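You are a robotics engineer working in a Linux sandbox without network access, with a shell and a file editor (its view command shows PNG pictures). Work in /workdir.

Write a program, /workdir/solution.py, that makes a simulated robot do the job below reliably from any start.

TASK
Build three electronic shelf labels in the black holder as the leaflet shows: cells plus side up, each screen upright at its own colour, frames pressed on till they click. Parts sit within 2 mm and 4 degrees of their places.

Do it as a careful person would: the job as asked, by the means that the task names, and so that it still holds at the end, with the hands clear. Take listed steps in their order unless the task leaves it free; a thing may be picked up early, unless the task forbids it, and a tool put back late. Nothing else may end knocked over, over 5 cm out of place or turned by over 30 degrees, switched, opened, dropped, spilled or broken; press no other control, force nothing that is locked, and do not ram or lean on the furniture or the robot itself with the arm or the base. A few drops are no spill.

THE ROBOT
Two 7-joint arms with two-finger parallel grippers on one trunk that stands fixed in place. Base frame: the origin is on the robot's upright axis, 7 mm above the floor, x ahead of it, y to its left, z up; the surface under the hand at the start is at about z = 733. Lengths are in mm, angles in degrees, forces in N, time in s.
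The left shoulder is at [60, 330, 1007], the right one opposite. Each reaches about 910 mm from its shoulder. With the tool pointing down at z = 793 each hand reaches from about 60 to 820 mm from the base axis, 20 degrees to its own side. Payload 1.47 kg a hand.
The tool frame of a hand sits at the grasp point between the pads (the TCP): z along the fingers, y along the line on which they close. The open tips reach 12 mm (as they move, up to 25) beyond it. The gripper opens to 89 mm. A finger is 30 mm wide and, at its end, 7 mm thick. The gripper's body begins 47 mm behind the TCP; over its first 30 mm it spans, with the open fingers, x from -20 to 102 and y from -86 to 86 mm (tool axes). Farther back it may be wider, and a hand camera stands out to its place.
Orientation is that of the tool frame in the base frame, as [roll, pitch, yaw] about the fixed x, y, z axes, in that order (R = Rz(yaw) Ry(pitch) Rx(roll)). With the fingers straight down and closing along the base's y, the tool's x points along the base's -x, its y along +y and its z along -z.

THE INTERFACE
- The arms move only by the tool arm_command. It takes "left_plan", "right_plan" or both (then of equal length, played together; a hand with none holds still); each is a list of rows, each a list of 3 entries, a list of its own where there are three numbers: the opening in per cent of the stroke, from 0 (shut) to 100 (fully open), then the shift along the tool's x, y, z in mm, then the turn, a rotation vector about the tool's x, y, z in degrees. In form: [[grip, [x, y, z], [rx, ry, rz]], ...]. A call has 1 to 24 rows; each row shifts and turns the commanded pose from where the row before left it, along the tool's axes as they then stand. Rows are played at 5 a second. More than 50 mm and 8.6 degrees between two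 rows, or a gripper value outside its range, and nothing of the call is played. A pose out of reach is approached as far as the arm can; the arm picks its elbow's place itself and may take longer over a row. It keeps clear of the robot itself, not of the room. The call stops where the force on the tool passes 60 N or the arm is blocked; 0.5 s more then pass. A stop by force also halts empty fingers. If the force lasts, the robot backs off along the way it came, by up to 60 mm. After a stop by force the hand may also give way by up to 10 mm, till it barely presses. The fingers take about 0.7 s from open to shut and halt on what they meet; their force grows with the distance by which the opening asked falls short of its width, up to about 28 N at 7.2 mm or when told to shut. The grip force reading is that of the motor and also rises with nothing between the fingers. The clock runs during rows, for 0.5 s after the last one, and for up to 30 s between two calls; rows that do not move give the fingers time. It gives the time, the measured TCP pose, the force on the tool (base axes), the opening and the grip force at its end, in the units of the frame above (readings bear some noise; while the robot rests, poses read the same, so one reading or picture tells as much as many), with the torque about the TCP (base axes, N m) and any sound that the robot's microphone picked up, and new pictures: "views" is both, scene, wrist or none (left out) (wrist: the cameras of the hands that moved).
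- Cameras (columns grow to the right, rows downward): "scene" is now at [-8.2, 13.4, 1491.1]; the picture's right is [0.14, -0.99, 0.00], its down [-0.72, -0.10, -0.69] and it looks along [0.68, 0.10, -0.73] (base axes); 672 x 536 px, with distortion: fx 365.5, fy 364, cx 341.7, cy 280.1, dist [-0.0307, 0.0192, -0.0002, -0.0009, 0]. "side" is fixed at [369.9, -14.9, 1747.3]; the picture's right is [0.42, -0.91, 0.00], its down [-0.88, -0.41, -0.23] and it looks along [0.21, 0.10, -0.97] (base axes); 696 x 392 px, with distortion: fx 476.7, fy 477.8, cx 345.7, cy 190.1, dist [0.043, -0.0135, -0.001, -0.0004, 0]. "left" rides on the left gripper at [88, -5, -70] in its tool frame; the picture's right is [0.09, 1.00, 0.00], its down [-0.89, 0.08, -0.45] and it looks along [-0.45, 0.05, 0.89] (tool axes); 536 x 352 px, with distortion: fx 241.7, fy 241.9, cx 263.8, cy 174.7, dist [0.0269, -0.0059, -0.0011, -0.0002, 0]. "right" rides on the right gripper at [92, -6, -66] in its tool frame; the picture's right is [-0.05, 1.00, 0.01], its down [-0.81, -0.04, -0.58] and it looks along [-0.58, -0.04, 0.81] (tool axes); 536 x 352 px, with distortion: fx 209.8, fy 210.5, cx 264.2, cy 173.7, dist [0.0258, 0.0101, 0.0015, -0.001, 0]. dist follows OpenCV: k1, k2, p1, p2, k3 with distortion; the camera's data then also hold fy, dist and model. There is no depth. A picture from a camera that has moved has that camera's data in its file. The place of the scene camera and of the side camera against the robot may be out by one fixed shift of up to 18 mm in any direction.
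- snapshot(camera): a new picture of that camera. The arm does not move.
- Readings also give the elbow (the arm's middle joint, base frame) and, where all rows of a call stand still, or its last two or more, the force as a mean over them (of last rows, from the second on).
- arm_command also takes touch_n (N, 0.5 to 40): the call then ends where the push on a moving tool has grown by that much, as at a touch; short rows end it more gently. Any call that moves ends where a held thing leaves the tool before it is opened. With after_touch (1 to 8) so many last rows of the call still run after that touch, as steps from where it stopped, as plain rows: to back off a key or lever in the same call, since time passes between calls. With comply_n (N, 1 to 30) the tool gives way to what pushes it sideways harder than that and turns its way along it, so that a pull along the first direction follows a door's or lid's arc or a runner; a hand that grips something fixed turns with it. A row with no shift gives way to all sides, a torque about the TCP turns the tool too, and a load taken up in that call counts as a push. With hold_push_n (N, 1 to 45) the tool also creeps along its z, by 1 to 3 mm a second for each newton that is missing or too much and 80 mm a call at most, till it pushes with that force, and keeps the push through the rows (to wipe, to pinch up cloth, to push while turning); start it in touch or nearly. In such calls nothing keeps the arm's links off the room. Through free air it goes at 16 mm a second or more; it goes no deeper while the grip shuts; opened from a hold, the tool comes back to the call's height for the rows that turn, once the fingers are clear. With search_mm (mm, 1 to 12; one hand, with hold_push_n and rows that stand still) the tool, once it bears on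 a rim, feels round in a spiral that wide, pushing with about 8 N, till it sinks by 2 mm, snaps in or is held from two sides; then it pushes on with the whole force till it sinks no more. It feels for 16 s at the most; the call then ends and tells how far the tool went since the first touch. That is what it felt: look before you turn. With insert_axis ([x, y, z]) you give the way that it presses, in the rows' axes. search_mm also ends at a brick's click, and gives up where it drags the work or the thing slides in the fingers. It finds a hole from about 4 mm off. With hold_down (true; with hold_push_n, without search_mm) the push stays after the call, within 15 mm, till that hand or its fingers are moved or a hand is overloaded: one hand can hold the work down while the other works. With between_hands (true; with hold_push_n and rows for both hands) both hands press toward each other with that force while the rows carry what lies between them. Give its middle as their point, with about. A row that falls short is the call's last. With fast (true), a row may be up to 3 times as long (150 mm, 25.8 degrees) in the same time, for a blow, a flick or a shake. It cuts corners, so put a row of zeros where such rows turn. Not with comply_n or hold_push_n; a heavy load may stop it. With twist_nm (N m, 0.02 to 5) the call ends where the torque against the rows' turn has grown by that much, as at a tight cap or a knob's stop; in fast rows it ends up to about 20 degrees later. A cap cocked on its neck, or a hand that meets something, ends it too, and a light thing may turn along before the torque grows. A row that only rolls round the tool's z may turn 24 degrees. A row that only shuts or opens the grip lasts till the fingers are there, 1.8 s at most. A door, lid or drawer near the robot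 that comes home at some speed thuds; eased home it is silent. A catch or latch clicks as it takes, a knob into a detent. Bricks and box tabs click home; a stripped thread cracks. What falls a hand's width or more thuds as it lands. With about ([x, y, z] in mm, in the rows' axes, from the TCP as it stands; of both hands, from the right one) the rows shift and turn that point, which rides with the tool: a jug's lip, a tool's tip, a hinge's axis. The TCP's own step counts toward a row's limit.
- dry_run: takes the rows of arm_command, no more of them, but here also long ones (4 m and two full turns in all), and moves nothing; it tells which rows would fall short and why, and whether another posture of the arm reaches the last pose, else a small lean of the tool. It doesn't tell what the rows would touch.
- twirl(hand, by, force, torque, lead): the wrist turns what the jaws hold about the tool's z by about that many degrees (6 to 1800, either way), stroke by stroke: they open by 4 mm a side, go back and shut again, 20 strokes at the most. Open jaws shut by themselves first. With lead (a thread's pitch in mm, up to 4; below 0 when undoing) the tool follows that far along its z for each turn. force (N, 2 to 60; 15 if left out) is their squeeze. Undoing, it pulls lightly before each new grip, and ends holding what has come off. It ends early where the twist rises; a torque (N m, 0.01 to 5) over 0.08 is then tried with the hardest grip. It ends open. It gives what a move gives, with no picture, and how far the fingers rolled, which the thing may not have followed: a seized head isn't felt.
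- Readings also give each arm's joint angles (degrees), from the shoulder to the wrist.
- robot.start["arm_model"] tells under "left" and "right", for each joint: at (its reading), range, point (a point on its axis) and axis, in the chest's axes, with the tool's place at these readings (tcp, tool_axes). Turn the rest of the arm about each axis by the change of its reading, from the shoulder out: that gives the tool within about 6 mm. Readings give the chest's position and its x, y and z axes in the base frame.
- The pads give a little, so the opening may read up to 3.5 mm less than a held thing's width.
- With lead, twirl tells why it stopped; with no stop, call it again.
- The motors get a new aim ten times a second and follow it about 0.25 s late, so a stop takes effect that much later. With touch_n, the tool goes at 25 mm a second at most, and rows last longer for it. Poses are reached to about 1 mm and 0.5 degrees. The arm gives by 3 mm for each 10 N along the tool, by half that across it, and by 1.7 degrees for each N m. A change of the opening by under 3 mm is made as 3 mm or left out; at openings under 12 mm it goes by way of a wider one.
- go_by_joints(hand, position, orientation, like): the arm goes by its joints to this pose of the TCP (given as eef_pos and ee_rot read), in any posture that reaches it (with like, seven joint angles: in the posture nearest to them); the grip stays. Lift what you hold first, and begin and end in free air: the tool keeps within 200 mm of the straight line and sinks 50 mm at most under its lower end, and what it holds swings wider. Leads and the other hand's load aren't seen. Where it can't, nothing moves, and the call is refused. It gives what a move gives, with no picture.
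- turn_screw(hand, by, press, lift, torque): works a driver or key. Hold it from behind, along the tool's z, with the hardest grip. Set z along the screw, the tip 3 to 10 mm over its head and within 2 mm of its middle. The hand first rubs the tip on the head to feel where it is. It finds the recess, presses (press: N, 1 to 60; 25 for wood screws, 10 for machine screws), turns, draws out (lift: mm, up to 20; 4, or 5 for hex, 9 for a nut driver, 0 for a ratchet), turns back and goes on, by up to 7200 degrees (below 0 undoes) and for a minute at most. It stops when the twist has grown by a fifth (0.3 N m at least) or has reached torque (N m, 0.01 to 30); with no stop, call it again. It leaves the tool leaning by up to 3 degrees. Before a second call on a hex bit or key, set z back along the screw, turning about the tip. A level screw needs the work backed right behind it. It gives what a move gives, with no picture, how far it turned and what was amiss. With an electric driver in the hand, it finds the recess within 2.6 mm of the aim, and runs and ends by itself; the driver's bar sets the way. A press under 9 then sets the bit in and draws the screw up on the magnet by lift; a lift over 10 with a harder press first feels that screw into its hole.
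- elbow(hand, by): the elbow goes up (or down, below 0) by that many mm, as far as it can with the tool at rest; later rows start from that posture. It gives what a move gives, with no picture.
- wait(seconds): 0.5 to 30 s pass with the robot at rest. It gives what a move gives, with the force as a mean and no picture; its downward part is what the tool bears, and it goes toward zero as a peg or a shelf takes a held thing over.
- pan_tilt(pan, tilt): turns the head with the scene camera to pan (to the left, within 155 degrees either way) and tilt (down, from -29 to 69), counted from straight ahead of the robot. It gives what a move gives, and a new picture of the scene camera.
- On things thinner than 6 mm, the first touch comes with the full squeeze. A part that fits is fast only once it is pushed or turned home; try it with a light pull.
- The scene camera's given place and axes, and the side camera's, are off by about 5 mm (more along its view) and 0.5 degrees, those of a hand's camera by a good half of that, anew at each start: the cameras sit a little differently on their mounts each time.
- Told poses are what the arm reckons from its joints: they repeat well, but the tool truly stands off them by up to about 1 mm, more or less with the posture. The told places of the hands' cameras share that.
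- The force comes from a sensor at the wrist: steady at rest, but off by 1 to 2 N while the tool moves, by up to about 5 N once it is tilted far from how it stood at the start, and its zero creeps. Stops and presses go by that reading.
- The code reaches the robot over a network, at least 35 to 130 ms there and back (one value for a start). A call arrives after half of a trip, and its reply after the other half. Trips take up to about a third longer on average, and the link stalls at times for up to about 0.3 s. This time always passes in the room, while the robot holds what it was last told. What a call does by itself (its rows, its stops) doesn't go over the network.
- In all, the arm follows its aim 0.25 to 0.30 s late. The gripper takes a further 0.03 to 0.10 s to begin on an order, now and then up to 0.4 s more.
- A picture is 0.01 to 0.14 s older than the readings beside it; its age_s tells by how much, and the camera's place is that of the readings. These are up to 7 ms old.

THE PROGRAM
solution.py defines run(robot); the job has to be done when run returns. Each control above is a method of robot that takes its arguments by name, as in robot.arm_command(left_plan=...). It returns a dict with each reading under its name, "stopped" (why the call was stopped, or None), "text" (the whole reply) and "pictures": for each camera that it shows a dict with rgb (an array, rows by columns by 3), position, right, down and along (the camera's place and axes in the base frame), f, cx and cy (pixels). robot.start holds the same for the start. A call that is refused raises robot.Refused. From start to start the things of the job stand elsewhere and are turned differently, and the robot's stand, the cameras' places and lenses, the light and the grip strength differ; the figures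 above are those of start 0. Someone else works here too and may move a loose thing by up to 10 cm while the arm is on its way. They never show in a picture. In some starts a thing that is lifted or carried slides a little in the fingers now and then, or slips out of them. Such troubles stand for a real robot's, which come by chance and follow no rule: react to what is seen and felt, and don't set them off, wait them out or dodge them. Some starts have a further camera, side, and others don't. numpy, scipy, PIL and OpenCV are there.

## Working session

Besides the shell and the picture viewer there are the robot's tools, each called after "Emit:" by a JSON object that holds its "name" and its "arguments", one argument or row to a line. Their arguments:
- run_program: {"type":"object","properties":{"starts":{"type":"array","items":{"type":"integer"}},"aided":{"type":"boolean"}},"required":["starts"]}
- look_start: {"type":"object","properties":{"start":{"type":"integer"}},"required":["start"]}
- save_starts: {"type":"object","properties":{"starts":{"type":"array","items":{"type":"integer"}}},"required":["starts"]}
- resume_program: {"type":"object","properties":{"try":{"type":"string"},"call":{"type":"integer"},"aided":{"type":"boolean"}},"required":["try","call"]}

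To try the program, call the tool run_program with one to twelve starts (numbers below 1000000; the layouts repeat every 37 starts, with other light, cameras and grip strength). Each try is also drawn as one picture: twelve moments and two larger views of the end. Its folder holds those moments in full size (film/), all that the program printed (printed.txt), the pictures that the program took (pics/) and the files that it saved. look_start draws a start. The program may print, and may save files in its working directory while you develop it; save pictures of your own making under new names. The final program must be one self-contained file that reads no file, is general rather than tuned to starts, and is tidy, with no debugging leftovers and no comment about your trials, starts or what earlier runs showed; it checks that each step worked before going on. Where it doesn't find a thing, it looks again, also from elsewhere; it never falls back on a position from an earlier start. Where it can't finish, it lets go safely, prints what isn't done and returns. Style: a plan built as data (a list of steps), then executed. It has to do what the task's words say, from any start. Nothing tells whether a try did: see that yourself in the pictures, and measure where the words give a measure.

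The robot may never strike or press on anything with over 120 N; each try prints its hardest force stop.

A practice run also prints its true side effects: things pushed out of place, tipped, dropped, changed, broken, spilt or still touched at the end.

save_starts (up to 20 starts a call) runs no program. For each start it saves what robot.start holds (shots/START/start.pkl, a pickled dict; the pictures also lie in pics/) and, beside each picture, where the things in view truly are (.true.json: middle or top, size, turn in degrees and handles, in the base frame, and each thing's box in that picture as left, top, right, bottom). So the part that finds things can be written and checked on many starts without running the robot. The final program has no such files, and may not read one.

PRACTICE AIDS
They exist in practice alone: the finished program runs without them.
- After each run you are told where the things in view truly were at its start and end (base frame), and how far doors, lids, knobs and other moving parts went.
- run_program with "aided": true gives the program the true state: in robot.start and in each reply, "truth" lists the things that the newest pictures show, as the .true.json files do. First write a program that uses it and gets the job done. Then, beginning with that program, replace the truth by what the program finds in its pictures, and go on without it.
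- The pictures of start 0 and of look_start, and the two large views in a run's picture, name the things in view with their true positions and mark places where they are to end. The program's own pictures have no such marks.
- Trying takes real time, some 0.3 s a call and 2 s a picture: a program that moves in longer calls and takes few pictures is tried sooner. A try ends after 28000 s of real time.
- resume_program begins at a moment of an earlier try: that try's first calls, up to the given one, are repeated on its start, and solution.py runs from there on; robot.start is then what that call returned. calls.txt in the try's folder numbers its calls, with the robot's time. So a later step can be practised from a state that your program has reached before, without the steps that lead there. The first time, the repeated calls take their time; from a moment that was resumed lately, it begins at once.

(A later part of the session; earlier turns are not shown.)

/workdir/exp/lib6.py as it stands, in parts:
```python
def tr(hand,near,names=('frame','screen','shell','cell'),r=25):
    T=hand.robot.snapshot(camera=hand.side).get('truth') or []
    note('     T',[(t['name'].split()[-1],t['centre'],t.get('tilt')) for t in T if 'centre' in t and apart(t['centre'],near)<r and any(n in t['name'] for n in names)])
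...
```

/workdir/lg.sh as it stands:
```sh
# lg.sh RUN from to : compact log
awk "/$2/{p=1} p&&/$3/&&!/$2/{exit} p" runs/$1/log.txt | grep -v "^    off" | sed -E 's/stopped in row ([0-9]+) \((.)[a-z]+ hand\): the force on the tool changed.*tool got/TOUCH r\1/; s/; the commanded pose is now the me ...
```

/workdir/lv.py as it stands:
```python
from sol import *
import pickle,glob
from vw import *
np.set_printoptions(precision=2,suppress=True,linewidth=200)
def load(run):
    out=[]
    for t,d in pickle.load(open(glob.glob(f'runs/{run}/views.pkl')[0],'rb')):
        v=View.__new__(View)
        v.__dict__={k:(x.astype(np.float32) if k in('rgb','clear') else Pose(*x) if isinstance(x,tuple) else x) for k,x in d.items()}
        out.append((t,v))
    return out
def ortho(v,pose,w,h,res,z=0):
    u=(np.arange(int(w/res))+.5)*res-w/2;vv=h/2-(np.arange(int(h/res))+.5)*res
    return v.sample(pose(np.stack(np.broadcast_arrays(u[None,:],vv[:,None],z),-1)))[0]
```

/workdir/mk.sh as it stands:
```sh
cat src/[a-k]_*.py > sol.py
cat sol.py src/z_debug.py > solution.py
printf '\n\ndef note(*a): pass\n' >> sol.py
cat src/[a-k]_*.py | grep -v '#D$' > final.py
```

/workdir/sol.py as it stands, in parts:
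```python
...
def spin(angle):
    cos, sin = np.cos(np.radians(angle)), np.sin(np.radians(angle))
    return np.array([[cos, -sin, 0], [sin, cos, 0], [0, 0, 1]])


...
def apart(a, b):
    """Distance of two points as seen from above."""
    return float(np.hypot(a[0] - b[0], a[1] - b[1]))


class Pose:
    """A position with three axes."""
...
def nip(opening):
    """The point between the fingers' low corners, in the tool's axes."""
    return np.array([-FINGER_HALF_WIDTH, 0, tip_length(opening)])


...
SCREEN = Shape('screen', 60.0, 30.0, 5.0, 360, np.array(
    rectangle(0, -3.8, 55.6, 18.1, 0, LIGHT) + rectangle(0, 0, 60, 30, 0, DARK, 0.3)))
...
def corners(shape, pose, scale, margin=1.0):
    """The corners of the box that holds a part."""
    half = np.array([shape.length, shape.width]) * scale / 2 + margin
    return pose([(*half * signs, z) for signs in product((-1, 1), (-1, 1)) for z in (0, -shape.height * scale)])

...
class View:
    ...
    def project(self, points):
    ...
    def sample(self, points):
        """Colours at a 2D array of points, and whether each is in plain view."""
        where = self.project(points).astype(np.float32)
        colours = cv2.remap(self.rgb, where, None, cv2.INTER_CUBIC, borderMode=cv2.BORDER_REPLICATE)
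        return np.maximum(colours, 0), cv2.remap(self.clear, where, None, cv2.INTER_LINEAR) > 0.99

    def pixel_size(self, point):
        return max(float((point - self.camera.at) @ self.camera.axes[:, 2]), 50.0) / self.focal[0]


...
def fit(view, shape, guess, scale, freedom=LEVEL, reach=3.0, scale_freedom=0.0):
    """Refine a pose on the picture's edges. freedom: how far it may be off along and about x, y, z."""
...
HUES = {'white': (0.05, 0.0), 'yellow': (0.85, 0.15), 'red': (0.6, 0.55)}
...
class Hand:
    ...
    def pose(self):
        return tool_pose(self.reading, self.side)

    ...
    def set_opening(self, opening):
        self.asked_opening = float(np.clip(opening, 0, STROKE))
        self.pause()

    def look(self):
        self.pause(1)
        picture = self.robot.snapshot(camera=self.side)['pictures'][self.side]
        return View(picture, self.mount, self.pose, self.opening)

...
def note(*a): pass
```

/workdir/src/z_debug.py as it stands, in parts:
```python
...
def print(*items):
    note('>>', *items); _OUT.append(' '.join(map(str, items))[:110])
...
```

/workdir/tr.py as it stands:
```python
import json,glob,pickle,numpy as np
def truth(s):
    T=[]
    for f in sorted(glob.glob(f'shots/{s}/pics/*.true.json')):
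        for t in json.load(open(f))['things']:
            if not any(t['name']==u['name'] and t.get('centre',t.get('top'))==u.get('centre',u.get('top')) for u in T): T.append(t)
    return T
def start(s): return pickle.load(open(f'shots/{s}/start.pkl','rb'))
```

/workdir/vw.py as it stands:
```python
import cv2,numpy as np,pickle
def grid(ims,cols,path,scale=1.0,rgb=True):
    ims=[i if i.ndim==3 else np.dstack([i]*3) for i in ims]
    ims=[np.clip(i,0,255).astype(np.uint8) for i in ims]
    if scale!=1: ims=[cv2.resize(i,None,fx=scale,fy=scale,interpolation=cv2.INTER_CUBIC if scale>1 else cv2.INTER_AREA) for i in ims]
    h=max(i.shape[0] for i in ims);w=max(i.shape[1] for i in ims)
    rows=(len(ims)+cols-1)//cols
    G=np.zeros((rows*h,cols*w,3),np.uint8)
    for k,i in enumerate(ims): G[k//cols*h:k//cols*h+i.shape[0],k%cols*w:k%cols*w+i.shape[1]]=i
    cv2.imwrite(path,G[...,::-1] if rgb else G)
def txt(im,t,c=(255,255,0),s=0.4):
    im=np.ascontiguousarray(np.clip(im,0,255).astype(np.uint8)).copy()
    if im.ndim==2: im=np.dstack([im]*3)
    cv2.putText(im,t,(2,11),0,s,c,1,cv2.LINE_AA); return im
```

```bash
cd /workdir && grep -E " 2(1[6-9]|2[0-2])\.[0-9] s" runs/022_start14/calls.txt; cat exp/lib6.py > exp/p8.py; cat >> exp/p8.py <<'E'
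def experiment(b):
    L,R=b.hands;s=b.scale
    n=R.pose(nip(26.3));note(n,R.opening,b.holder.at[2],R.force);tr(R,n,('cell',));R.look()
    for o in (31,27.5,24,21,0):
        R.set_opening(o);note(o,R.opening,R.force,R.reading['right_finger_force'],R.pose(nip(26.3)));tr(R,n,('cell',));R.look()
E
python mkexp.py 022_start14 exp/p8.py
```

```text
174 216.4 s arm_command
175 216.5 s snapshot
176 218.5 s arm_command
177 219.7 s arm_command
178 221.7 s arm_command
```

Emit:
{"name": "resume_program", "arguments": {
  "try": "022_start14",
  "call": 176,
  "aided": true
}}

```text
start 14: the program ran to its end; ended at 229 s after 23 calls; force stops 0; side effects: the hand isn't clear of el cell; picture: runs/027_start14/film.png
truly, at the start (base frame, mm): label back shell middle [497.0, -144.0, 747.0], turned -140.0 degrees; coin cell middle [576.0, -213.0, 758.0], turned -113.0 degrees; coin cell middle [354.0, -593.0, 758.0], turned 62.0 degrees; white price screen middle [469.0, -399.0, 758.0], turned 63.0 degrees; label back shell middle [450.0, -263.0, 747.0], turned -101.0 degrees; coin cell middle [639.0, -226.0, 758.0], turned 67.0 degrees; coin cell middle [404.0, -631.0, 758.0], turned 30.0 degrees; yellow price screen middle [501.0, -307.0, 758.0], turned -108.0 degrees; label back shell middle [361.0, -325.0, 747.0], turned -103.0 degrees; coin cell middle [696.0, -236.0, 758.0], turned 112.0 degrees; coin cell middle [448.0, -665.0, 758.0], turned 85.0 degrees; red price screen middle [427.0, -495.0, 758.0], turned -113.0 degrees; label front frame middle [339.0, -407.0, 745.0], turned -25.0 degrees; label front frame middle [270.0, -468.0, 745.0], turned -68.0 degrees; label front frame middle [238.0, -571.0, 745.0], turned -61.0 degrees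; cell board middle [401.0, -627.0, 748.0], turned -124.0 degrees
truly, at the end (base frame, mm): label back shell middle [608.0, -364.0, 755.0], turned -123.0 degrees; coin cell middle [576.0, -213.0, 758.0], turned -113.0 degrees; coin cell middle [370.0, -580.0, 751.0], turned 71.0 degrees; white price screen middle [469.0, -399.0, 758.0], turned 63.0 degrees; label back shell middle [553.0, -452.0, 755.0], turned -122.0 degrees; coin cell middle [639.0, -226.0, 758.0], turned 67.0 degrees; coin cell middle [405.0, -631.0, 758.0], turned 30.0 degrees; yellow price screen middle [501.0, -307.0, 758.0], turned -108.0 degrees; label back shell middle [498.0, -537.0, 755.0], turned -123.0 degrees; coin cell middle [696.0, -236.0, 758.0], turned 112.0 degrees; coin cell middle [449.0, -665.0, 758.0], turned 84.0 degrees; red price screen middle [427.0, -495.0, 758.0], turned -113.0 degrees; label front frame middle [339.0, -407.0, 745.0], turned -25.0 degrees; label front frame middle [270.0, -468.0, 745.0], turned -68.0 degrees; label front frame middle [238.0, -571.0, 745.0], turned -61.0 degrees; cell board middle [402.0, -628.0, 748.0], turned -124.0 degrees
```

```bash
cd /workdir && r=$(ls runs | tail -1); grep -v view runs/$r/log.txt; python - <<E
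from lv import *
a=load('$r')
ims=[]
for t,v in a:
    c=v.project(v.tool(nip(26))).astype(int)
    ims.append(v.rgb[c[1]-50:c[1]+40,c[0]-60:c[0]+60])
grid(ims,3,'v/a.png',3.5)
E
```

```text
[ 352.08 -588.53  757.36] 38.00 749.53 [ 0.2 -0.2  0.1]
     T [('cell', [354.0, -593.0, 758.0], 0)]
31 30.80 [ 0.  -0.1  0.1] 0.00 [ 352.08 -588.43  757.56]
     T [('cell', [354.0, -593.0, 758.0], 0)]
27.50 28.10 [-0.1 -0.3  0. ] 0.10 [ 352.08 -588.43  757.56]
     T [('cell', [354.0, -593.0, 758.0], 0)]
    !  stopped in row 2 (right hand): the held thing left the tool; the commanded pose is now the measured one 224.30
24 24.00 [-0.1 -0.3 -0.1] 0.00 [ 352.28 -588.43  757.86]
     T [('cell', [370.0, -580.0, 751.0], 0)]
21 20.80 [-0.1 -0.3 -0.3] 0.10 [ 352.38 -588.23  757.76]
     T [('cell', [370.0, -580.0, 751.0], 0)]
0 0.00 [-0.2 -0.5 -0.3] 22.80 [ 352.38 -588.23  757.76]
     T [('cell', [370.0, -580.0, 751.0], 0)]
```

View /workdir/v/a.png

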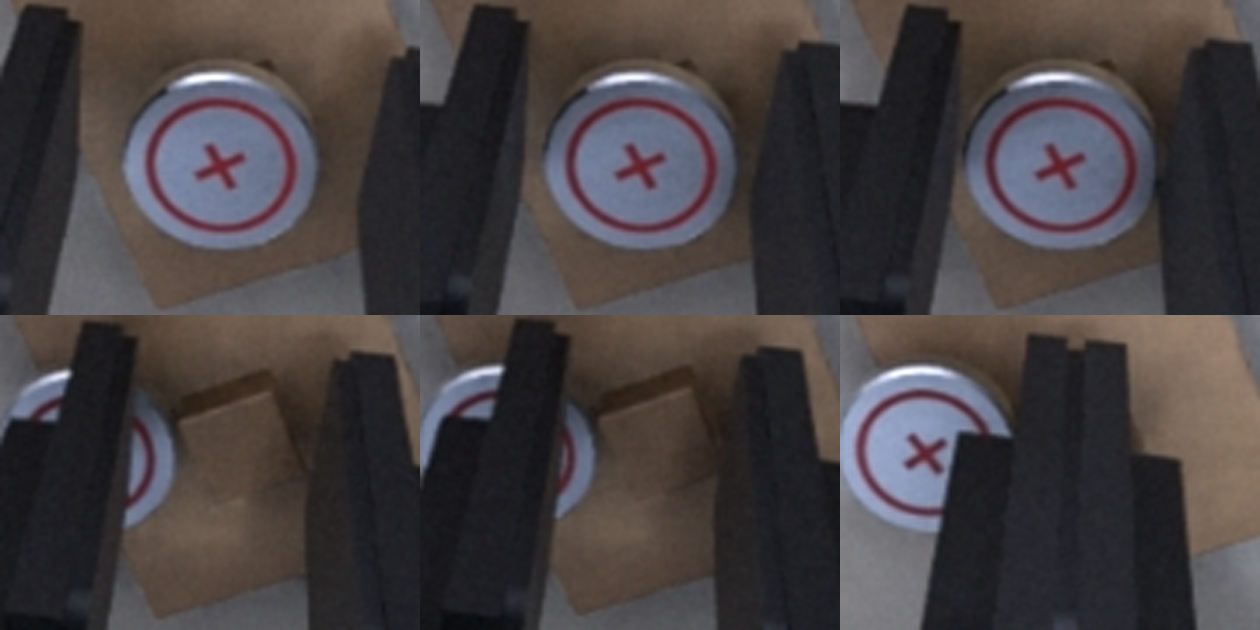

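```bash
cd /workdir && sh lg.sh 022_start8 "fit a screen in label 1" "press frame" 170| grep -v -E "TOUCH|holder| shell|press |eased|view" | awk 'NR<3||NR>18' | head -64; python - <<E
from lv import *
a=load('022_start13')
ims=[]
for t,v in a[64:69]:
    ims.append(ortho(v,Pose((708,-62,734),spin(-90)),120,100,.4))
ims=ims[2:]
b=load('022_start8')
for i,(t,v) in enumerate(b):
    if v.ctx.get('seat')==('screen',1,0): ims.append(txt(cv2.resize(v.rgb[60:330,110:434],(300,250)),'%d %s'%(i,t)))
grid(ims,5,'v/a.png',1)
E
```

```text
fit a screen in label 1 448.70
screen seen [(556.0, -225.0, 'yellow', 0.99), (590.0, -22.0, 'white', 0.97), (562.0, -131.0, 'red', 0.82), (610.0, -115.0, 'white', 0.64), (453.0, -161.0, 'white', 0.62),
 leg left cost 10.13 lean 20.00 twist 39.86 [561.72 -131. 753.48] [561.72 -131. 753.48]
 confirm 0.89 [-0.26 1.27 3.59] h 12.08
 confirm 0.88 [-0.23 0.19 -0.17] h 11.92
 grip -0.08 27.50 [-0.1 -0.8 -0.2]
 down [0.07 -0.65 3.78] [0.1 -0.7 0.6]
 leg right cost 1.32 lean 20.00 twist 125.52 [561.72 -131. 753.48] [639.01 -260.06 758.92]
 confirm 0.80 [-0.57 -1.36 4.95] h 13.45
 confirm 0.87 [-0.26 -0.1 -0.38] h 13.07
 grip -0.08 27.70 [-0.5 -0.2 0.4]
 in hand 0.87 [0.6 0.52 -0.05] 0.90 [0.68 0.36 -0.22] [1.7 0.08 -0.35]
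 down [0.46 -0.1 7.01] [-0.3 -0.2 0.7]
 SEATED screen 0.80 [-0.14 1.58 4.48] [-6.36 -1.15 -0.12]
 NOT SEATED
fit a frame in label 1 596.70
frame seen [(466.0, -389.0, '', 0.95), (381.0, -367.0, '', 0.94), (394.0, -254.0, '', 0.92)]
 leg left cost 0.07 lean 20.00 twist 14.62 [394.14 -254.06 747.04] [667.4 -80.52 761.4 ]
 confirm 0.88 [-0.24 0.97 -2.82] h -0.76
 confirm 0.77 [-0.48 0.2 -0.15] h -0.91
 grip -0.24 27.60 [0.4 -1.2 1.9]
 in hand 0.79 [-0.53 -0.13 0.02] 0.80 [-0.53 -0.19 0.12] [-0.14 0.1 -0.18]
 down [0.66 0.33 0.96] [-0.1 -0.9 0.6]
 ! snap None 631.10
 SEATED frame 0.79 [-0.51 -0.06 -1.05] [0.08 0.01 0.21]
fit a frame in label 2 644.80
 leg right cost 0.44 lean 15.00 twist -12.81 [465.9 -388.74 746.01] [653.21 -170.29 761.4 ]
 confirm 0.93 [-0.62 0.61 -0.54] h 0.49
 confirm 0.90 [-0.06 0.72 -0.86] h -0.37
 grip -0.24 28.00 [-0.2 -0.5 0.3]
 in hand 0.83 [-0.56 -0.41 0.04] 0.85 [-0.68 -0.76 0.66] [-0.69 -0.28 -0.22]
 down [0.3 -0.27 0.73] [0. -0.2 0.7]
 ! snap None 675.00
 SEATED frame 0.86 [-0.32 0.11 -0.49] [0.34 -0.03 0.22]
fit a frame in label 3 686.60
 leg right cost 0.57 lean 20.00 twist 81.40 [380.91 -367.47 746.76] [639.01 -260.06 761.4 ]
 confirm 0.91 [0.53 0.58 -1.55] h 0.23
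 confirm 0.78 [0.12 0.05 0.24] h 0.47
 grip -0.24 27.60 [-0.6 -0.1 0.4]
 in hand 0.78 [-0.28 -0.35 0.26] 0.69 [-0.45 -2.46 2.77] [-1.79 0.03 -0.3 ]
 down [0.32 0.17 0.03] [-0.5 -0.2 0.9]
fit a frame in label 3 734.20
frame seen [(381.0, -368.0, '', 0.95)]
 leg right cost 0.57 lean 20.00 twist 81.32 [381.14 -367.73 746.59] [639.01 -260.06 761.4 ]
 confirm 0.88 [0.4 0.08 -1.1 ] h 0.52
 confirm 0.81 [-0.19 -0.2 -0.06] h 0.46
 grip -0.24 28.10 [-0.7 0.2 0.3]
 in hand 0.81 [-0.4 -0.96 0.54] 0.81 [-0.71 -0.37 -0.78] [1.7 -0.2 -0.18]
 down [-0.33 -0.09 -0.06] [-0.6 0. 0.3]
fit a frame in label 3 795.90
frame seen [(382.0, -367.0, '', 0.93)]
 leg right cost 0.57 lean 20.00 twist 81.29 [382.04 -366.5 747.03] [639.01 -260.06 761.4 ]
 confirm 0.91 [0.36 1.21 -2.15] h -0.10
 confirm 0.80 [0.16 -0.05 0.84] h 0.75
 grip -0.24 27.70 [-1.1 -0.2 0.6]
 in hand 0.81 [-0.21 -0.58 0.12] 0.63 [-0.34 -2.63 2.56] [-2.1 0.01 -0.21]
 down [0.04 0.01 7.5 ] [-0.2 -0.4 0.9]
 SEATED frame 0.97 [0.25 -0.06 4.83] [-7.59 0.1 0.05]
 NOT SEATED
```

View /workdir/v/a.png

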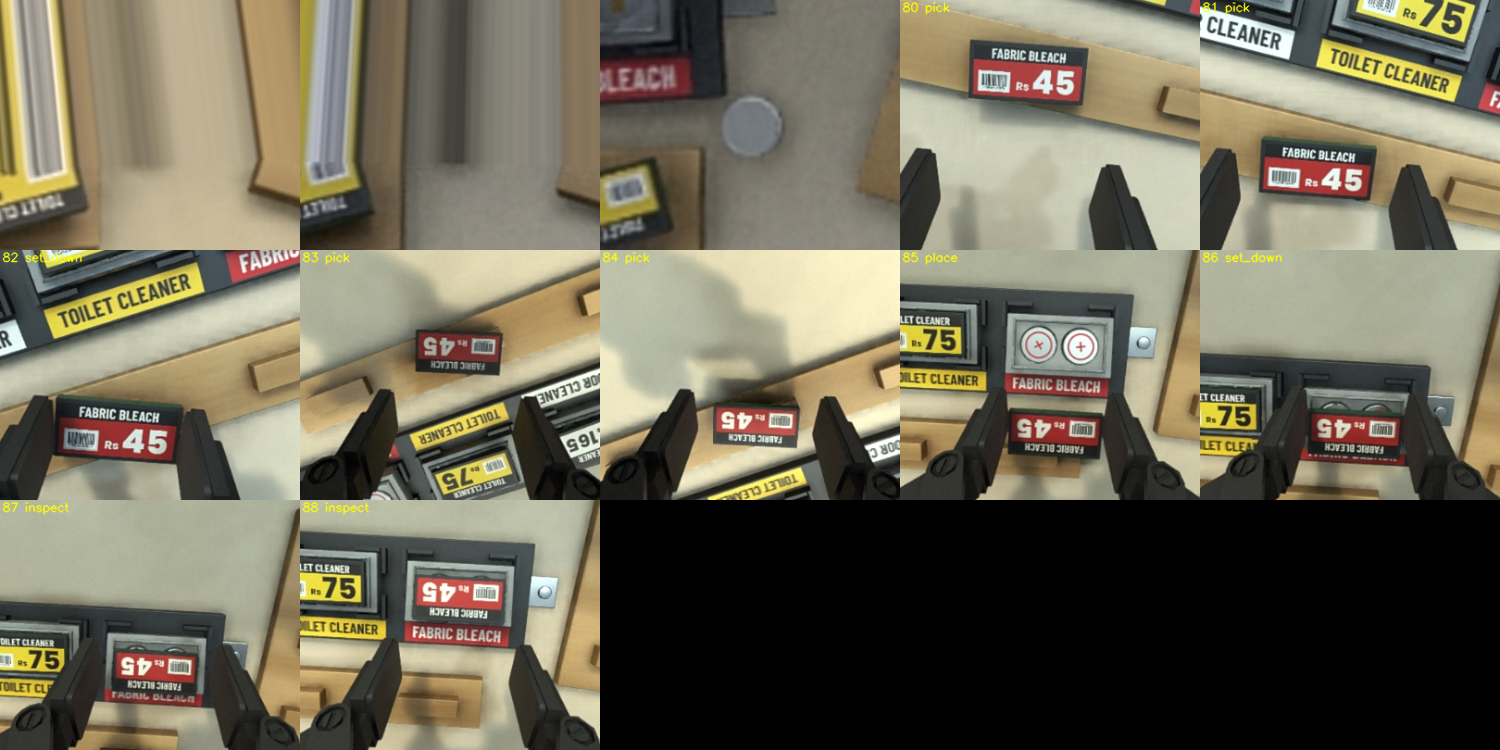

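```bash
cd /workdir && cat > t20.py <<'E'
from lv import *
from tr import *
# all sightings of loose screens, true orientation known
D=[]
for run,s in (('022_start1',1),('022_start4',4),('022_start8',8),('022_start13',13),('022_start14',14),('022_start21',21),('016_start5',5)):
    V=load(run);T=[t for t in truth(s) if 'price' in t['name']];k=float(open(f'runs/{run}/log.txt').read().split('\ncal ')[1].split('\n')[0].split()[-1])/100
    for i,(tag,v) in enumerate(V[:60]):
        if tag not in('survey','calibrate','pick','place'): continue
        for t in T:
            p=Pose(t['centre'][:2]+[t['foot_top_z'][1]],spin(t['yaw']))
            if not v.sample(corners(SCREEN,p,k,6)[None])[1].all() or apart(p.at,v.camera.at)>(v.camera.at[2]-p.at[2])*.9: continue
            f=fit(v,SCREEN,p,k,(1,1,1,0,0,1),2)
            if f.quality>.6: D.append((s,tag,t['name'].split()[0],ortho(v,f.pose,70*k+.01,50*k+.01,.25*k),v.pixel_size(p.at),f.quality))
pickle.dump(D,open('scr.pkl','wb'));print(len(D))
ims=[np.mean([d[3] for d in D if d[2]==c and (d[4]<.8)==n],0) for n in(True,False) for c in HUES]
ims+=[d[3] for d in D if d[1]=='survey'][::7][:6]
grid(ims,6,'v/a.png',1)
E
python t20.py
```

```text
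177
```

View /workdir/v/a.png

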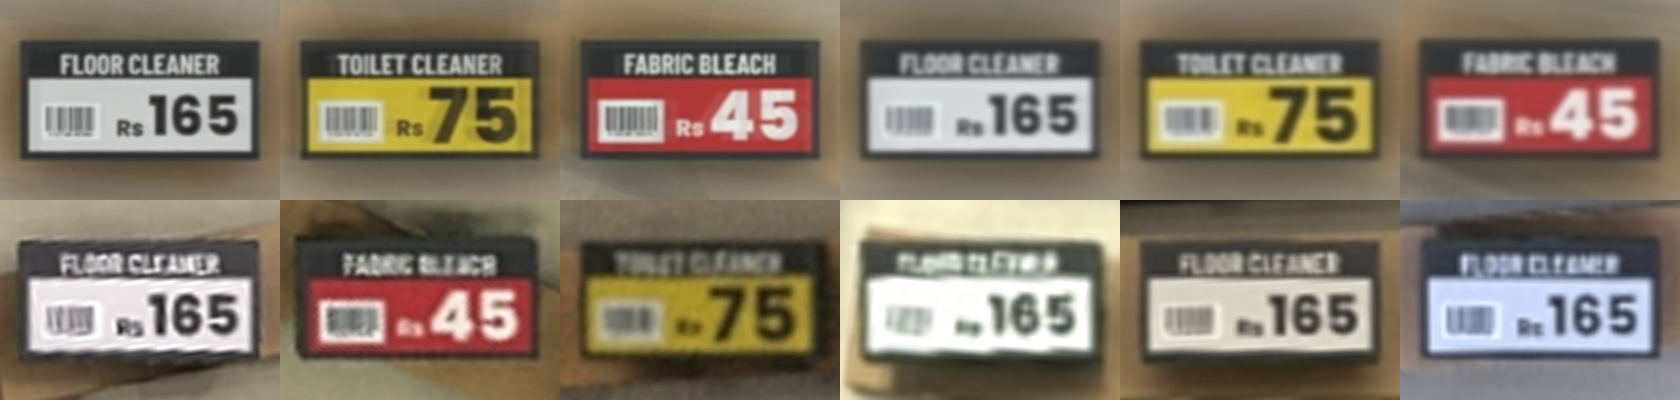

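```bash
cd /workdir && ls && cat mk.sh ed.py lg.sh && wc -l src/*.py && cat src/a_base.py src/b_models.py
```

```text
cal.pkl
cal0.npy
ed.py
exp
final.py
geo.py
holders.pkl
lg.sh
lv.py
mk.sh
mkexp.py
old
pics
runs
scr.pkl
shots
sol.py
solution.py
src
start0
t1.py
t10.py
t11.py
t12.py
t13.py
t14.py
t15.py
t16.py
t17.py
t18.py
t19.py
t2.py
t20.py
t3.py
t4.py
t5.py
t6.py
t7.py
t8.py
t9.py
tr.py
v
vw.py
cat src/[a-k]_*.py > sol.py
cat sol.py src/z_debug.py > solution.py
printf '\n\ndef note(*a): pass\n' >> sol.py
cat src/[a-k]_*.py | grep -v '#D$' > final.py
def sub(f,a,b,cnt=1):
    f='src/'+f;s=open(f).read(); assert a in s,(f,a); open(f,'w').write(s.replace(a,b,cnt))
def between(f,a,b,new):
    f='src/'+f;s=open(f).read(); i=s.index(a); j=s.index(b,i) if b else len(s); open(f,'w').write(s[:i]+new+s[j:])
# lg.sh RUN from to : compact log
awk "/$2/{p=1} p&&/$3/&&!/$2/{exit} p" runs/$1/log.txt | grep -v "^    off" | sed -E 's/stopped in row ([0-9]+) \((.)[a-z]+ hand\): the force on the tool changed.*tool got/TOUCH r\1/; s/; the commanded pose is now the measured one//; s/\[ +/[/g; s/ +/ /g' | cut -c1-${4:-150}
  125 src/a_base.py
   58 src/b_models.py
  238 src/c_vision.py
  179 src/d_hand.py
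   66 src/e_route.py
  131 src/f_bench.py
  229 src/g_job.py
   36 src/h_plan.py
   36 src/z_debug.py
 1098 total
"""Build three electronic shelf labels in the black holder.

The hands work leaning forward: that lengthens their reach, makes the hand
cameras look down, and lets the low corners of the fingers (the "nip") hold
flat parts by their upper edge. Parts are found and measured by fitting edge
models to the pictures. Lengths are in mm, angles in degrees, forces in N.
"""
from collections import namedtuple
from itertools import product

import cv2
import numpy as np
from scipy import fft
from scipy.ndimage import gaussian_filter, gaussian_filter1d, maximum_filter
from scipy.optimize import least_squares, linear_sum_assignment
from scipy.spatial.transform import Rotation

UP = np.array([0.0, 0.0, 1.0])


class Setback(Exception):
    """Something did not go as planned; the step looks again and retries."""


# ---------------------------------------------------------------- geometry

def turn(vector):
    return Rotation.from_rotvec(vector, degrees=True).as_matrix()


def turn_vector(matrix):
    return Rotation.from_matrix(matrix).as_rotvec(degrees=True)


def spin(angle):
    cos, sin = np.cos(np.radians(angle)), np.sin(np.radians(angle))
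    return np.array([[cos, -sin, 0], [sin, cos, 0], [0, 0, 1]])


def toward(heading):
    return spin(heading)[:, 0]


def heading_of(vector):
    return float(np.degrees(np.arctan2(vector[1], vector[0])))


def wrap(angle, period=360.0):
    return (angle + period / 2) % period - period / 2


def apart(a, b):
    """Distance of two points as seen from above."""
    return float(np.hypot(a[0] - b[0], a[1] - b[1]))


class Pose:
    """A position with three axes."""

    def __init__(self, at, axes=np.eye(3)):
        self.at, self.axes = np.array(at, float), np.array(axes, float)

    def __call__(self, points):
        return np.asarray(points, float) @ self.axes.T + self.at

    def __matmul__(self, other):
        return Pose(self(other.at), self.axes @ other.axes)

    def inverse(self):
        return Pose(-self.at @ self.axes, self.axes.T)

    def shifted(self, by):
        return Pose(self.at + by, self.axes)

    def spun(self, angle):
        return Pose(self.at, self.axes @ spin(angle))

    def levelled(self):
        return Pose(self.at, spin(self.yaw))

    @property
    def yaw(self):
        return heading_of(self.axes[:, 0])

    @property
    def tilt(self):
        return float(np.degrees(np.arccos(np.clip(self.axes[2, 2], -1, 1))))


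# ---------------------------------------------------------------- the hand's shape

STROKE = 88.7
FINGER_HALF_WIDTH = 15.0
FINGER_THICKNESS = 7.0


def tip_length(opening):
    """How far the finger tips stand beyond the TCP; they swing on 55 mm links."""
    return np.sqrt(55.0 ** 2 - (35.5 - (STROKE - opening) / 2) ** 2) - 29.7


def leaning(heading, lean):
    """Tool axes with the camera toward heading and the tips leaning that way."""
    return spin(heading) @ np.diag([1.0, -1.0, -1.0]) @ turn([0, lean, 0])


def nip(opening):
    """The point between the fingers' low corners, in the tool's axes."""
    return np.array([-FINGER_HALF_WIDTH, 0, tip_length(opening)])


def nip_at(point, heading, lean, opening):
    """The tool pose that puts the nip at this point."""
    axes = leaning(heading, lean)
    return Pose(point - axes @ nip(opening), axes)


def tool_heading(tool):
    return heading_of(tool.axes[:, 1]) + 90


def tool_pose(reading, side):
    axes = Rotation.from_euler('xyz', reading[side + '_ee_rot'], degrees=True).as_matrix()
    return Pose(reading[side + '_eef_pos'], axes)


# ---------------------------------------------------------------- the parts' shapes
# Proportions only: all are multiplied by the scale measured on the holder.
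# A part's origin is the middle of its top face (for the shell: of its deck).

LIGHT, DARK, YELLOW, ANY, RED_LINE = range(5)
BAYS = (-1, 0, 1)
BAY_PITCH = 95.2
POCKET_OFFSET = 14.3
STRIP_OFFSET = -35.0


def edge(start, end, z, cue, weight=1.0):
    """Rows of point, outward normal, cue and weight; the inside lies to the left."""
    start, end = np.array(start, float), np.array(end, float)
    length = np.linalg.norm(end - start)
    along = (end - start) / length
    count = max(1, round(length / 4))
    return [[*(start + along * length * (i + 0.5) / count), z, along[1], -along[0], 0, cue, weight]
            for i in range(count)]


def rectangle(x, y, width, depth, z, cue, weight=1.0, hole=False):
    corners = [(x + sx * width / 2, y + sy * depth / 2) for sx, sy in ((-1, -1), (1, -1), (1, 1), (-1, 1))]
    if hole:
        corners.reverse()
    return [row for i in range(4) for row in edge(corners[i - 1], corners[i], z, cue, weight)]


def circle(x, radius, z, cue, weight=1.0):
    return [[x + radius * np.cos(a), radius * np.sin(a), z, np.cos(a), np.sin(a), 0, cue, weight]
            for a in np.arange(20) * np.pi / 10]


Shape = namedtuple('Shape', 'name length width height period edges')

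STRIP = Shape('strip', 80.4, 15.4, 0.0, 180, np.array(rectangle(0, 0, 80.4, 15.4, 0, LIGHT)))
HOLDER = Shape('holder', 295.0, 79.0, 8.0, 360, np.array(
    [row for bay in (-1, 0, 1) for row in rectangle(bay * BAY_PITCH, STRIP_OFFSET, 80.4, 15.4, 0, LIGHT)]
    + edge((147.5, -44), (147.5, -14), 0, DARK) + edge((147.5, 14), (147.5, 35), 0, DARK)
    + edge((-147.5, 35), (-147.5, 14), 0, DARK) + edge((-147.5, -14), (-147.5, -44), 0, DARK)
    + edge((147.5, 35), (-147.5, 35), 0, DARK, 0.5)))
SHELL = Shape('shell', 74.0, 42.0, 8.4, 180, np.array(
    rectangle(0, 0, 74, 42, 0, ANY, 0.5)
    + [row for x in (-POCKET_OFFSET, POCKET_OFFSET)
       for row in rectangle(x, 0, 4.6, 15.8, -5, YELLOW) + circle(x, 12.9, -0.5, ANY, 0.15)]))
CELL = Shape('cell', 24.5, 24.5, 5.0, 0, np.array(
    circle(0, 8.75, 0, RED_LINE) + circle(0, 12.25, -0.5, ANY, 0.1)))
SCREEN = Shape('screen', 60.0, 30.0, 5.0, 360, np.array(
    rectangle(0, -3.8, 55.6, 18.1, 0, LIGHT) + rectangle(0, 0, 60, 30, 0, DARK, 0.3)))
FRAME = Shape('frame', 74.0, 42.0, 8.2, 180, np.array(
    rectangle(0, 0, 73.6, 41.7, -0.2, LIGHT) + rectangle(0, 0, 55.2, 25.1, -1.7, LIGHT, hole=True)))


def corners(shape, pose, scale, margin=1.0):
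    """The corners of the box that holds a part."""
    half = np.array([shape.length, shape.width]) * scale / 2 + margin
    return pose([(*half * signs, z) for signs in product((-1, 1), (-1, 1)) for z in (0, -shape.height * scale)])
```

```bash
cd /workdir && cat src/c_vision.py
```

```text
# ---------------------------------------------------------------- seeing

class View:
    """One picture with its camera. mount corrects the camera's told place and turn."""

    def __init__(self, picture, mount=np.zeros(6), tool=None, opening=STROKE):
        self.rgb = np.asarray(picture['rgb'], np.float32)
        u, _, vt = np.linalg.svd(np.array([picture[k] for k in ('right', 'down', 'along')], float).T)
        self.told = Pose(picture['position'], u @ vt)
        self.camera = self.told @ Pose(mount[:3], turn(mount[3:]))
        self.focal = np.array([picture['f'], picture.get('fy', picture['f'])])
        self.centre = np.array([picture['cx'], picture['cy']])
        self.dist = np.array(picture.get('dist', np.zeros(5)), float)
        self.tool = tool
        self.clear = np.zeros(self.rgb.shape[:2], np.float32)
        self.clear[2:-2, 2:-2] = 1
        if tool is not None:
            self._hide_fingers(opening)

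    def _hide_fingers(self, opening):
        tip = tip_length(opening)
        for side in (-1, 1):
            self.hide(self.tool([(x, side * (opening / 2 + y), z) for x in (-17, 17)
                                 for y, z in ((-0.5, tip), (9, tip), (-0.5, -35), (22, -35))]))

    def hide(self, points):
        """Disregard what lies behind the body that these points span."""
        cv2.fillConvexPoly(self.clear, cv2.convexHull(np.round(self.project(points)).astype(np.int32)), 0)

    def project(self, points):
        local = (points - self.camera.at) @ self.camera.axes
        depth = np.maximum(local[..., 2], 1.0)
        x, y = local[..., 0] / depth, local[..., 1] / depth
        k1, k2, p1, p2, k3 = self.dist
        r2 = np.minimum(x * x + y * y, 3.0)
        gain = 1 + r2 * (k1 + r2 * (k2 + r2 * k3))
        cross = 2 * np.clip(x * y, -3, 3)
        bent = np.stack([x * gain + p1 * cross + p2 * (r2 + 2 * np.minimum(x * x, 3)),
                         y * gain + p2 * cross + p1 * (r2 + 2 * np.minimum(y * y, 3))], -1)
        return bent * self.focal + self.centre

    def sample(self, points):
        """Colours at a 2D array of points, and whether each is in plain view."""
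        where = self.project(points).astype(np.float32)
        colours = cv2.remap(self.rgb, where, None, cv2.INTER_CUBIC, borderMode=cv2.BORDER_REPLICATE)
        return np.maximum(colours, 0), cv2.remap(self.clear, where, None, cv2.INTER_LINEAR) > 0.99

    def pixel_size(self, point):
        return max(float((point - self.camera.at) @ self.camera.axes[:, 2]), 50.0) / self.focal[0]


def cues(colours):
    """Lightness, yellowness and redness."""
    r, g, b = np.moveaxis(colours + 8, -1, 0)
    return r, 2 * (r - b) / (r + b), 2 * (r - g) / (r + g)


def trace_edges(view, shape, pose, scale, reach):
    """Search across each model edge; give the pixels found, their trust and visibility."""
    points = pose(shape.edges[:, :3] * scale)
    normals = shape.edges[:, 3:6] @ pose.axes.T
    tangents = np.cross(pose.axes[:, 2], normals)
    pixel = view.pixel_size(pose.at)
    step, margin = pixel / 4, 10
    half = int(max(reach, 1.5 * pixel) / step) + 1
    offsets = np.arange(-half - margin, half + margin + 1) * step
    lines = points[:, None] + offsets[:, None] * normals[:, None]
    samples = [view.sample(lines + aside * tangents[:, None]) for aside in (-1.1, -0.55, 0, 0.55, 1.1)]
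    visible = samples[2][1][:, half + margin - 7:half + margin + 8].all(1)
    visible &= (shape.edges[:, 6] != DARK) | (((view.camera.at - points) * normals).sum(1) < 0)
    light, yellow, red = cues(np.mean([colours for colours, _ in samples], 0))
    light = light / light.mean(1, keepdims=True)
    light, yellow = (-8 * gaussian_filter1d(c, 3.0, order=1) for c in (light, yellow))
    answers = np.array([light, -light, yellow, np.hypot(light, yellow), -50 * gaussian_filter1d(red, 4.0, order=2)])
    rows = np.arange(len(points))
    answer = answers[shape.edges[:, 6].astype(int), rows][:, margin:-margin]
    best = answer.argmax(1)
    inner = np.clip(best, 1, 2 * half - 1)
    before, peak, after = (answer[rows, inner + k] for k in (-1, 0, 1))
    shift = (inner - half + np.clip((after - before) / np.maximum(4 * peak - 2 * (before + after), 1e-9), -1, 1)) * step
    strength = np.maximum(peak, 0) * (best == inner) * visible
    return view.project(points + shift[:, None] * normals), strength ** 2 / (strength ** 2 + 0.05 ** 2), visible


Fit = namedtuple('Fit', 'pose scale quality support')
LEVEL = (5, 5, 8, 0, 0, 5)
FREE = (5, 5, 8, 8, 8, 5)


def fit(view, shape, guess, scale, freedom=LEVEL, reach=3.0, scale_freedom=0.0):
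    """Refine a pose on the picture's edges. freedom: how far it may be off along and about x, y, z."""
    spread = np.array([*freedom, scale_freedom], float)
    loose = np.flatnonzero(spread)
    weights = shape.edges[:, 7]
    glare = np.array([0.3, -0.3, 0.3, 0, 0])[shape.edges[:, 6].astype(int)]

    def unpack(values):
        change = np.zeros(7)
        change[loose] = values * spread[loose]
        return guess @ Pose(change[:3], turn(change[3:6])), scale + change[6]

    def pixels(values, along=0.0):
        pose, size = unpack(values)
        return view.project(pose(shape.edges[:, :3] * size + along * np.cross(UP, shape.edges[:, 3:6])))

    solved = np.zeros(len(loose) + 1)
    for span, tolerance in ((reach, reach), (reach, 1.5), (reach * 0.6, 0.8), (1.3, 0.4), (1.0, 0.3)):
        values = solved[:-1]
        found, trust, visible = trace_edges(view, shape, *unpack(values), span)
        here = pixels(values)
        tangent = pixels(values, 0.5) - here
        across = tangent[:, ::-1] * (-1, 1) / np.maximum(np.linalg.norm(tangent, axis=1, keepdims=True), 1e-9)
        slopes = np.array([((pixels(values + 1e-3 * unit) - here) * across).sum(1) / 1e-3
                           for unit in np.eye(len(loose))] + [glare]).T
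        wanted = ((found - here) * across).sum(1) + slopes[:, :-1] @ values
        for _ in range(6):
            miss = wanted - slopes @ solved
            weighted = slopes.T * (weights * trust / (1 + (miss / tolerance) ** 2) ** 2 / 0.3 ** 2)
            solved = np.linalg.solve(weighted @ slopes + np.eye(len(solved)), weighted @ wanted)
    agreed = weights * trust / (1 + (miss / 0.7) ** 4)
    pose, size = unpack(solved[:-1])
    fit.debug = (miss, trust, solved[-1] * 0.3)  #D
    return Fit(pose, size, agreed.sum() / max(weights @ visible, 0.4 * weights.sum()), agreed.sum() / weights.sum())


def edge_fields(colours):
    """For each cue, the edges' outward normals as complex numbers (squared where they have no sign)."""
    def unit(field, floor):
        return field / np.hypot(abs(field), floor)

    light, yellow, red = cues(colours)
    light, yellow = (-gaussian_filter(c, 0.9, (1, 0)) - 1j * gaussian_filter(c, 0.9, (0, 1))
                     for c in (np.log(light), yellow))
    ridge = gaussian_filter(red, 1.1, (0, 2)) - gaussian_filter(red, 1.1, (2, 0)) - 2j * gaussian_filter(red, 1.1, (1, 1))
    return (unit(light, 0.03), unit(-light, 0.03), unit(yellow, 0.03),
            unit(light ** 2 + yellow ** 2, 0.0006), unit(ridge, 0.01))


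def rough_poses(view, shape, middle, extent, scale, count):
    """The level poses within extent of middle at which the shape's edges match best."""
    step = 1.2 if shape is CELL else 1.6
    size = fft.next_fast_len(int(2 * (extent + 50) / step))
    ticks = (np.arange(size) - size / 2) * step
    grid = middle + np.stack(np.broadcast_arrays(ticks[:, None], ticks, 0), -1)
    colours, visible = view.sample(grid)
    fields = edge_fields(colours)
    spectra = {cue: fft.fft2((fields[cue] * visible).astype(np.complex64)) for cue in set(shape.edges[:, 6].astype(int))}
    best, best_yaw = np.zeros((size, size)), np.zeros((size, size))
    for yaw in np.arange(0, max(shape.period, 1), 6):
        total = 0
        for cue, spectrum in spectra.items():
            edges = shape.edges[shape.edges[:, 6] == cue]
            cells = np.round(-edges[:, :3] @ spin(yaw).T * scale / step).astype(int)
            normals = (edges[:, 3] - 1j * edges[:, 4]) * np.exp(-1j * np.radians(yaw))
            kernel = np.zeros((size, size), np.complex64)
            np.add.at(kernel, (cells[:, 0], cells[:, 1]), edges[:, 7] * normals ** (1 if cue < ANY else 2))
            total = total + spectrum * fft.fft2(kernel)
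        score = fft.ifft2(total).real / shape.edges[:, 7].sum()
        best_yaw[score > best] = yaw
        best = np.maximum(best, score)
    peaks = (best == maximum_filter(best, int(16 / step))) & (best > 0.2) & (np.hypot(ticks[:, None], ticks) < extent)
    order = np.argsort(-best[peaks])[:count]
    return [Pose(at, spin(yaw)) for at, yaw in zip(grid[peaks][order], best_yaw[peaks][order])]


def patch(view, pose, scale, xs, ys):
    """The colours of a rectangle on a part's top."""
    points = np.stack(np.broadcast_arrays(np.linspace(*xs, 40)[:, None], np.linspace(*ys, 8), 0), -1)
    return view.sample(pose(points * scale))[0].reshape(-1, 3)


HUES = {'white': (0.05, 0.0), 'yellow': (0.85, 0.15), 'red': (0.6, 0.55)}


def hue_misses(colours):
    """How far these colours are from each of the hues."""
    return np.linalg.norm(np.subtract(cues(np.median(colours, 0))[1:], list(HUES.values())), axis=1)


def screen_colour(view, pose, scale):
    return list(HUES)[hue_misses(patch(view, pose, scale, (-25, -3), (1.3, 3.5))).argmin()]


def strip_colours(view, holder, scale):
    """The colour of each bay's strip."""
    strips = [holder @ Pose((bay * BAY_PITCH * scale, STRIP_OFFSET * scale, 0)) for bay in BAYS]
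    _, hues = linear_sum_assignment([hue_misses(patch(view, strip, scale, (-38, 38), (-6, 6))) for strip in strips])
    return {bay: list(HUES)[hue] for bay, hue in zip(BAYS, hues)}


def upright(view, found):
    """A screen's fit, turned so that the dark header is on its +y side."""
    header, panel = (patch(view, found.pose, found.scale, (-27, 27), ys)[:, 0].mean() for ys in ((6, 12), (-12, -6)))
    return found if header < panel else fit(view, SCREEN, found.pose.spun(180), found.scale)


def search(view, shape, middle, extent, scale, count=8):
    """Fits of the shape around middle, best first."""
    fits = [fit(view, shape, pose, scale, (5, 5, 12, 0, 0, 5))
            for pose in rough_poses(view, shape, middle, extent, scale, count)]
    if shape is SCREEN:
        fits = [upright(view, found) for found in fits]
    return sorted(fits, key=lambda found: -found.quality)


def search_holder(view, middle):
    """The best fit of the holder, grown from any of its strips."""
    fits = []
    for scale in (0.92, 1.0, 1.08):
        for pose in rough_poses(view, STRIP, middle, 330, scale, 4):
            strip = fit(view, STRIP, pose, scale, (5, 5, 0, 0, 0, 5), 4, 0.06)
            axes = spin(wrap(strip.pose.yaw - heading_of(pose.at) + 90, 180) + heading_of(pose.at) - 90)
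            for bay in (-1, 0, 1) if strip.quality > 0.6 else ():
                guess = Pose(strip.pose.at - axes @ (bay * BAY_PITCH, STRIP_OFFSET, 0) * strip.scale, axes)
                fits.append(fit(view, HOLDER, guess, strip.scale, (5, 5, 0, 0, 0, 2), 4, 0.03))
    return max(fits, key=lambda found: found.support, default=None)


def solve_mount(sightings, plate_height):
    """Camera mount, holder pose and scale from (told camera, holder fit) pairs and the felt plate height."""
    first = sightings[0][1]

    def unpack(values):
        return values[:6], Pose(first.pose.at + values[6:9], spin(first.pose.yaw + values[9])), first.scale + values[10]

    def misses(values):
        mount, holder, scale = unpack(values)
        found = [mount / (3, 3, 5, 0.3, 0.3, 0.3)]
        if plate_height is not None:
            found.append([(holder.at[2] - plate_height) / 0.2])
        for camera, seen in sightings:
            relative = camera.inverse() @ seen.pose
            pose = camera @ Pose(mount[:3], turn(mount[3:])) @ Pose(relative.at * scale / seen.scale, relative.axes)
            found += [(pose.at - holder.at) / 0.5, turn_vector(holder.axes.T @ pose.axes)[1:] / (0.2, 0.1)]
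        return np.concatenate(found)

    return unpack(least_squares(misses, np.zeros(11), loss='soft_l1', f_scale=2).x)
```

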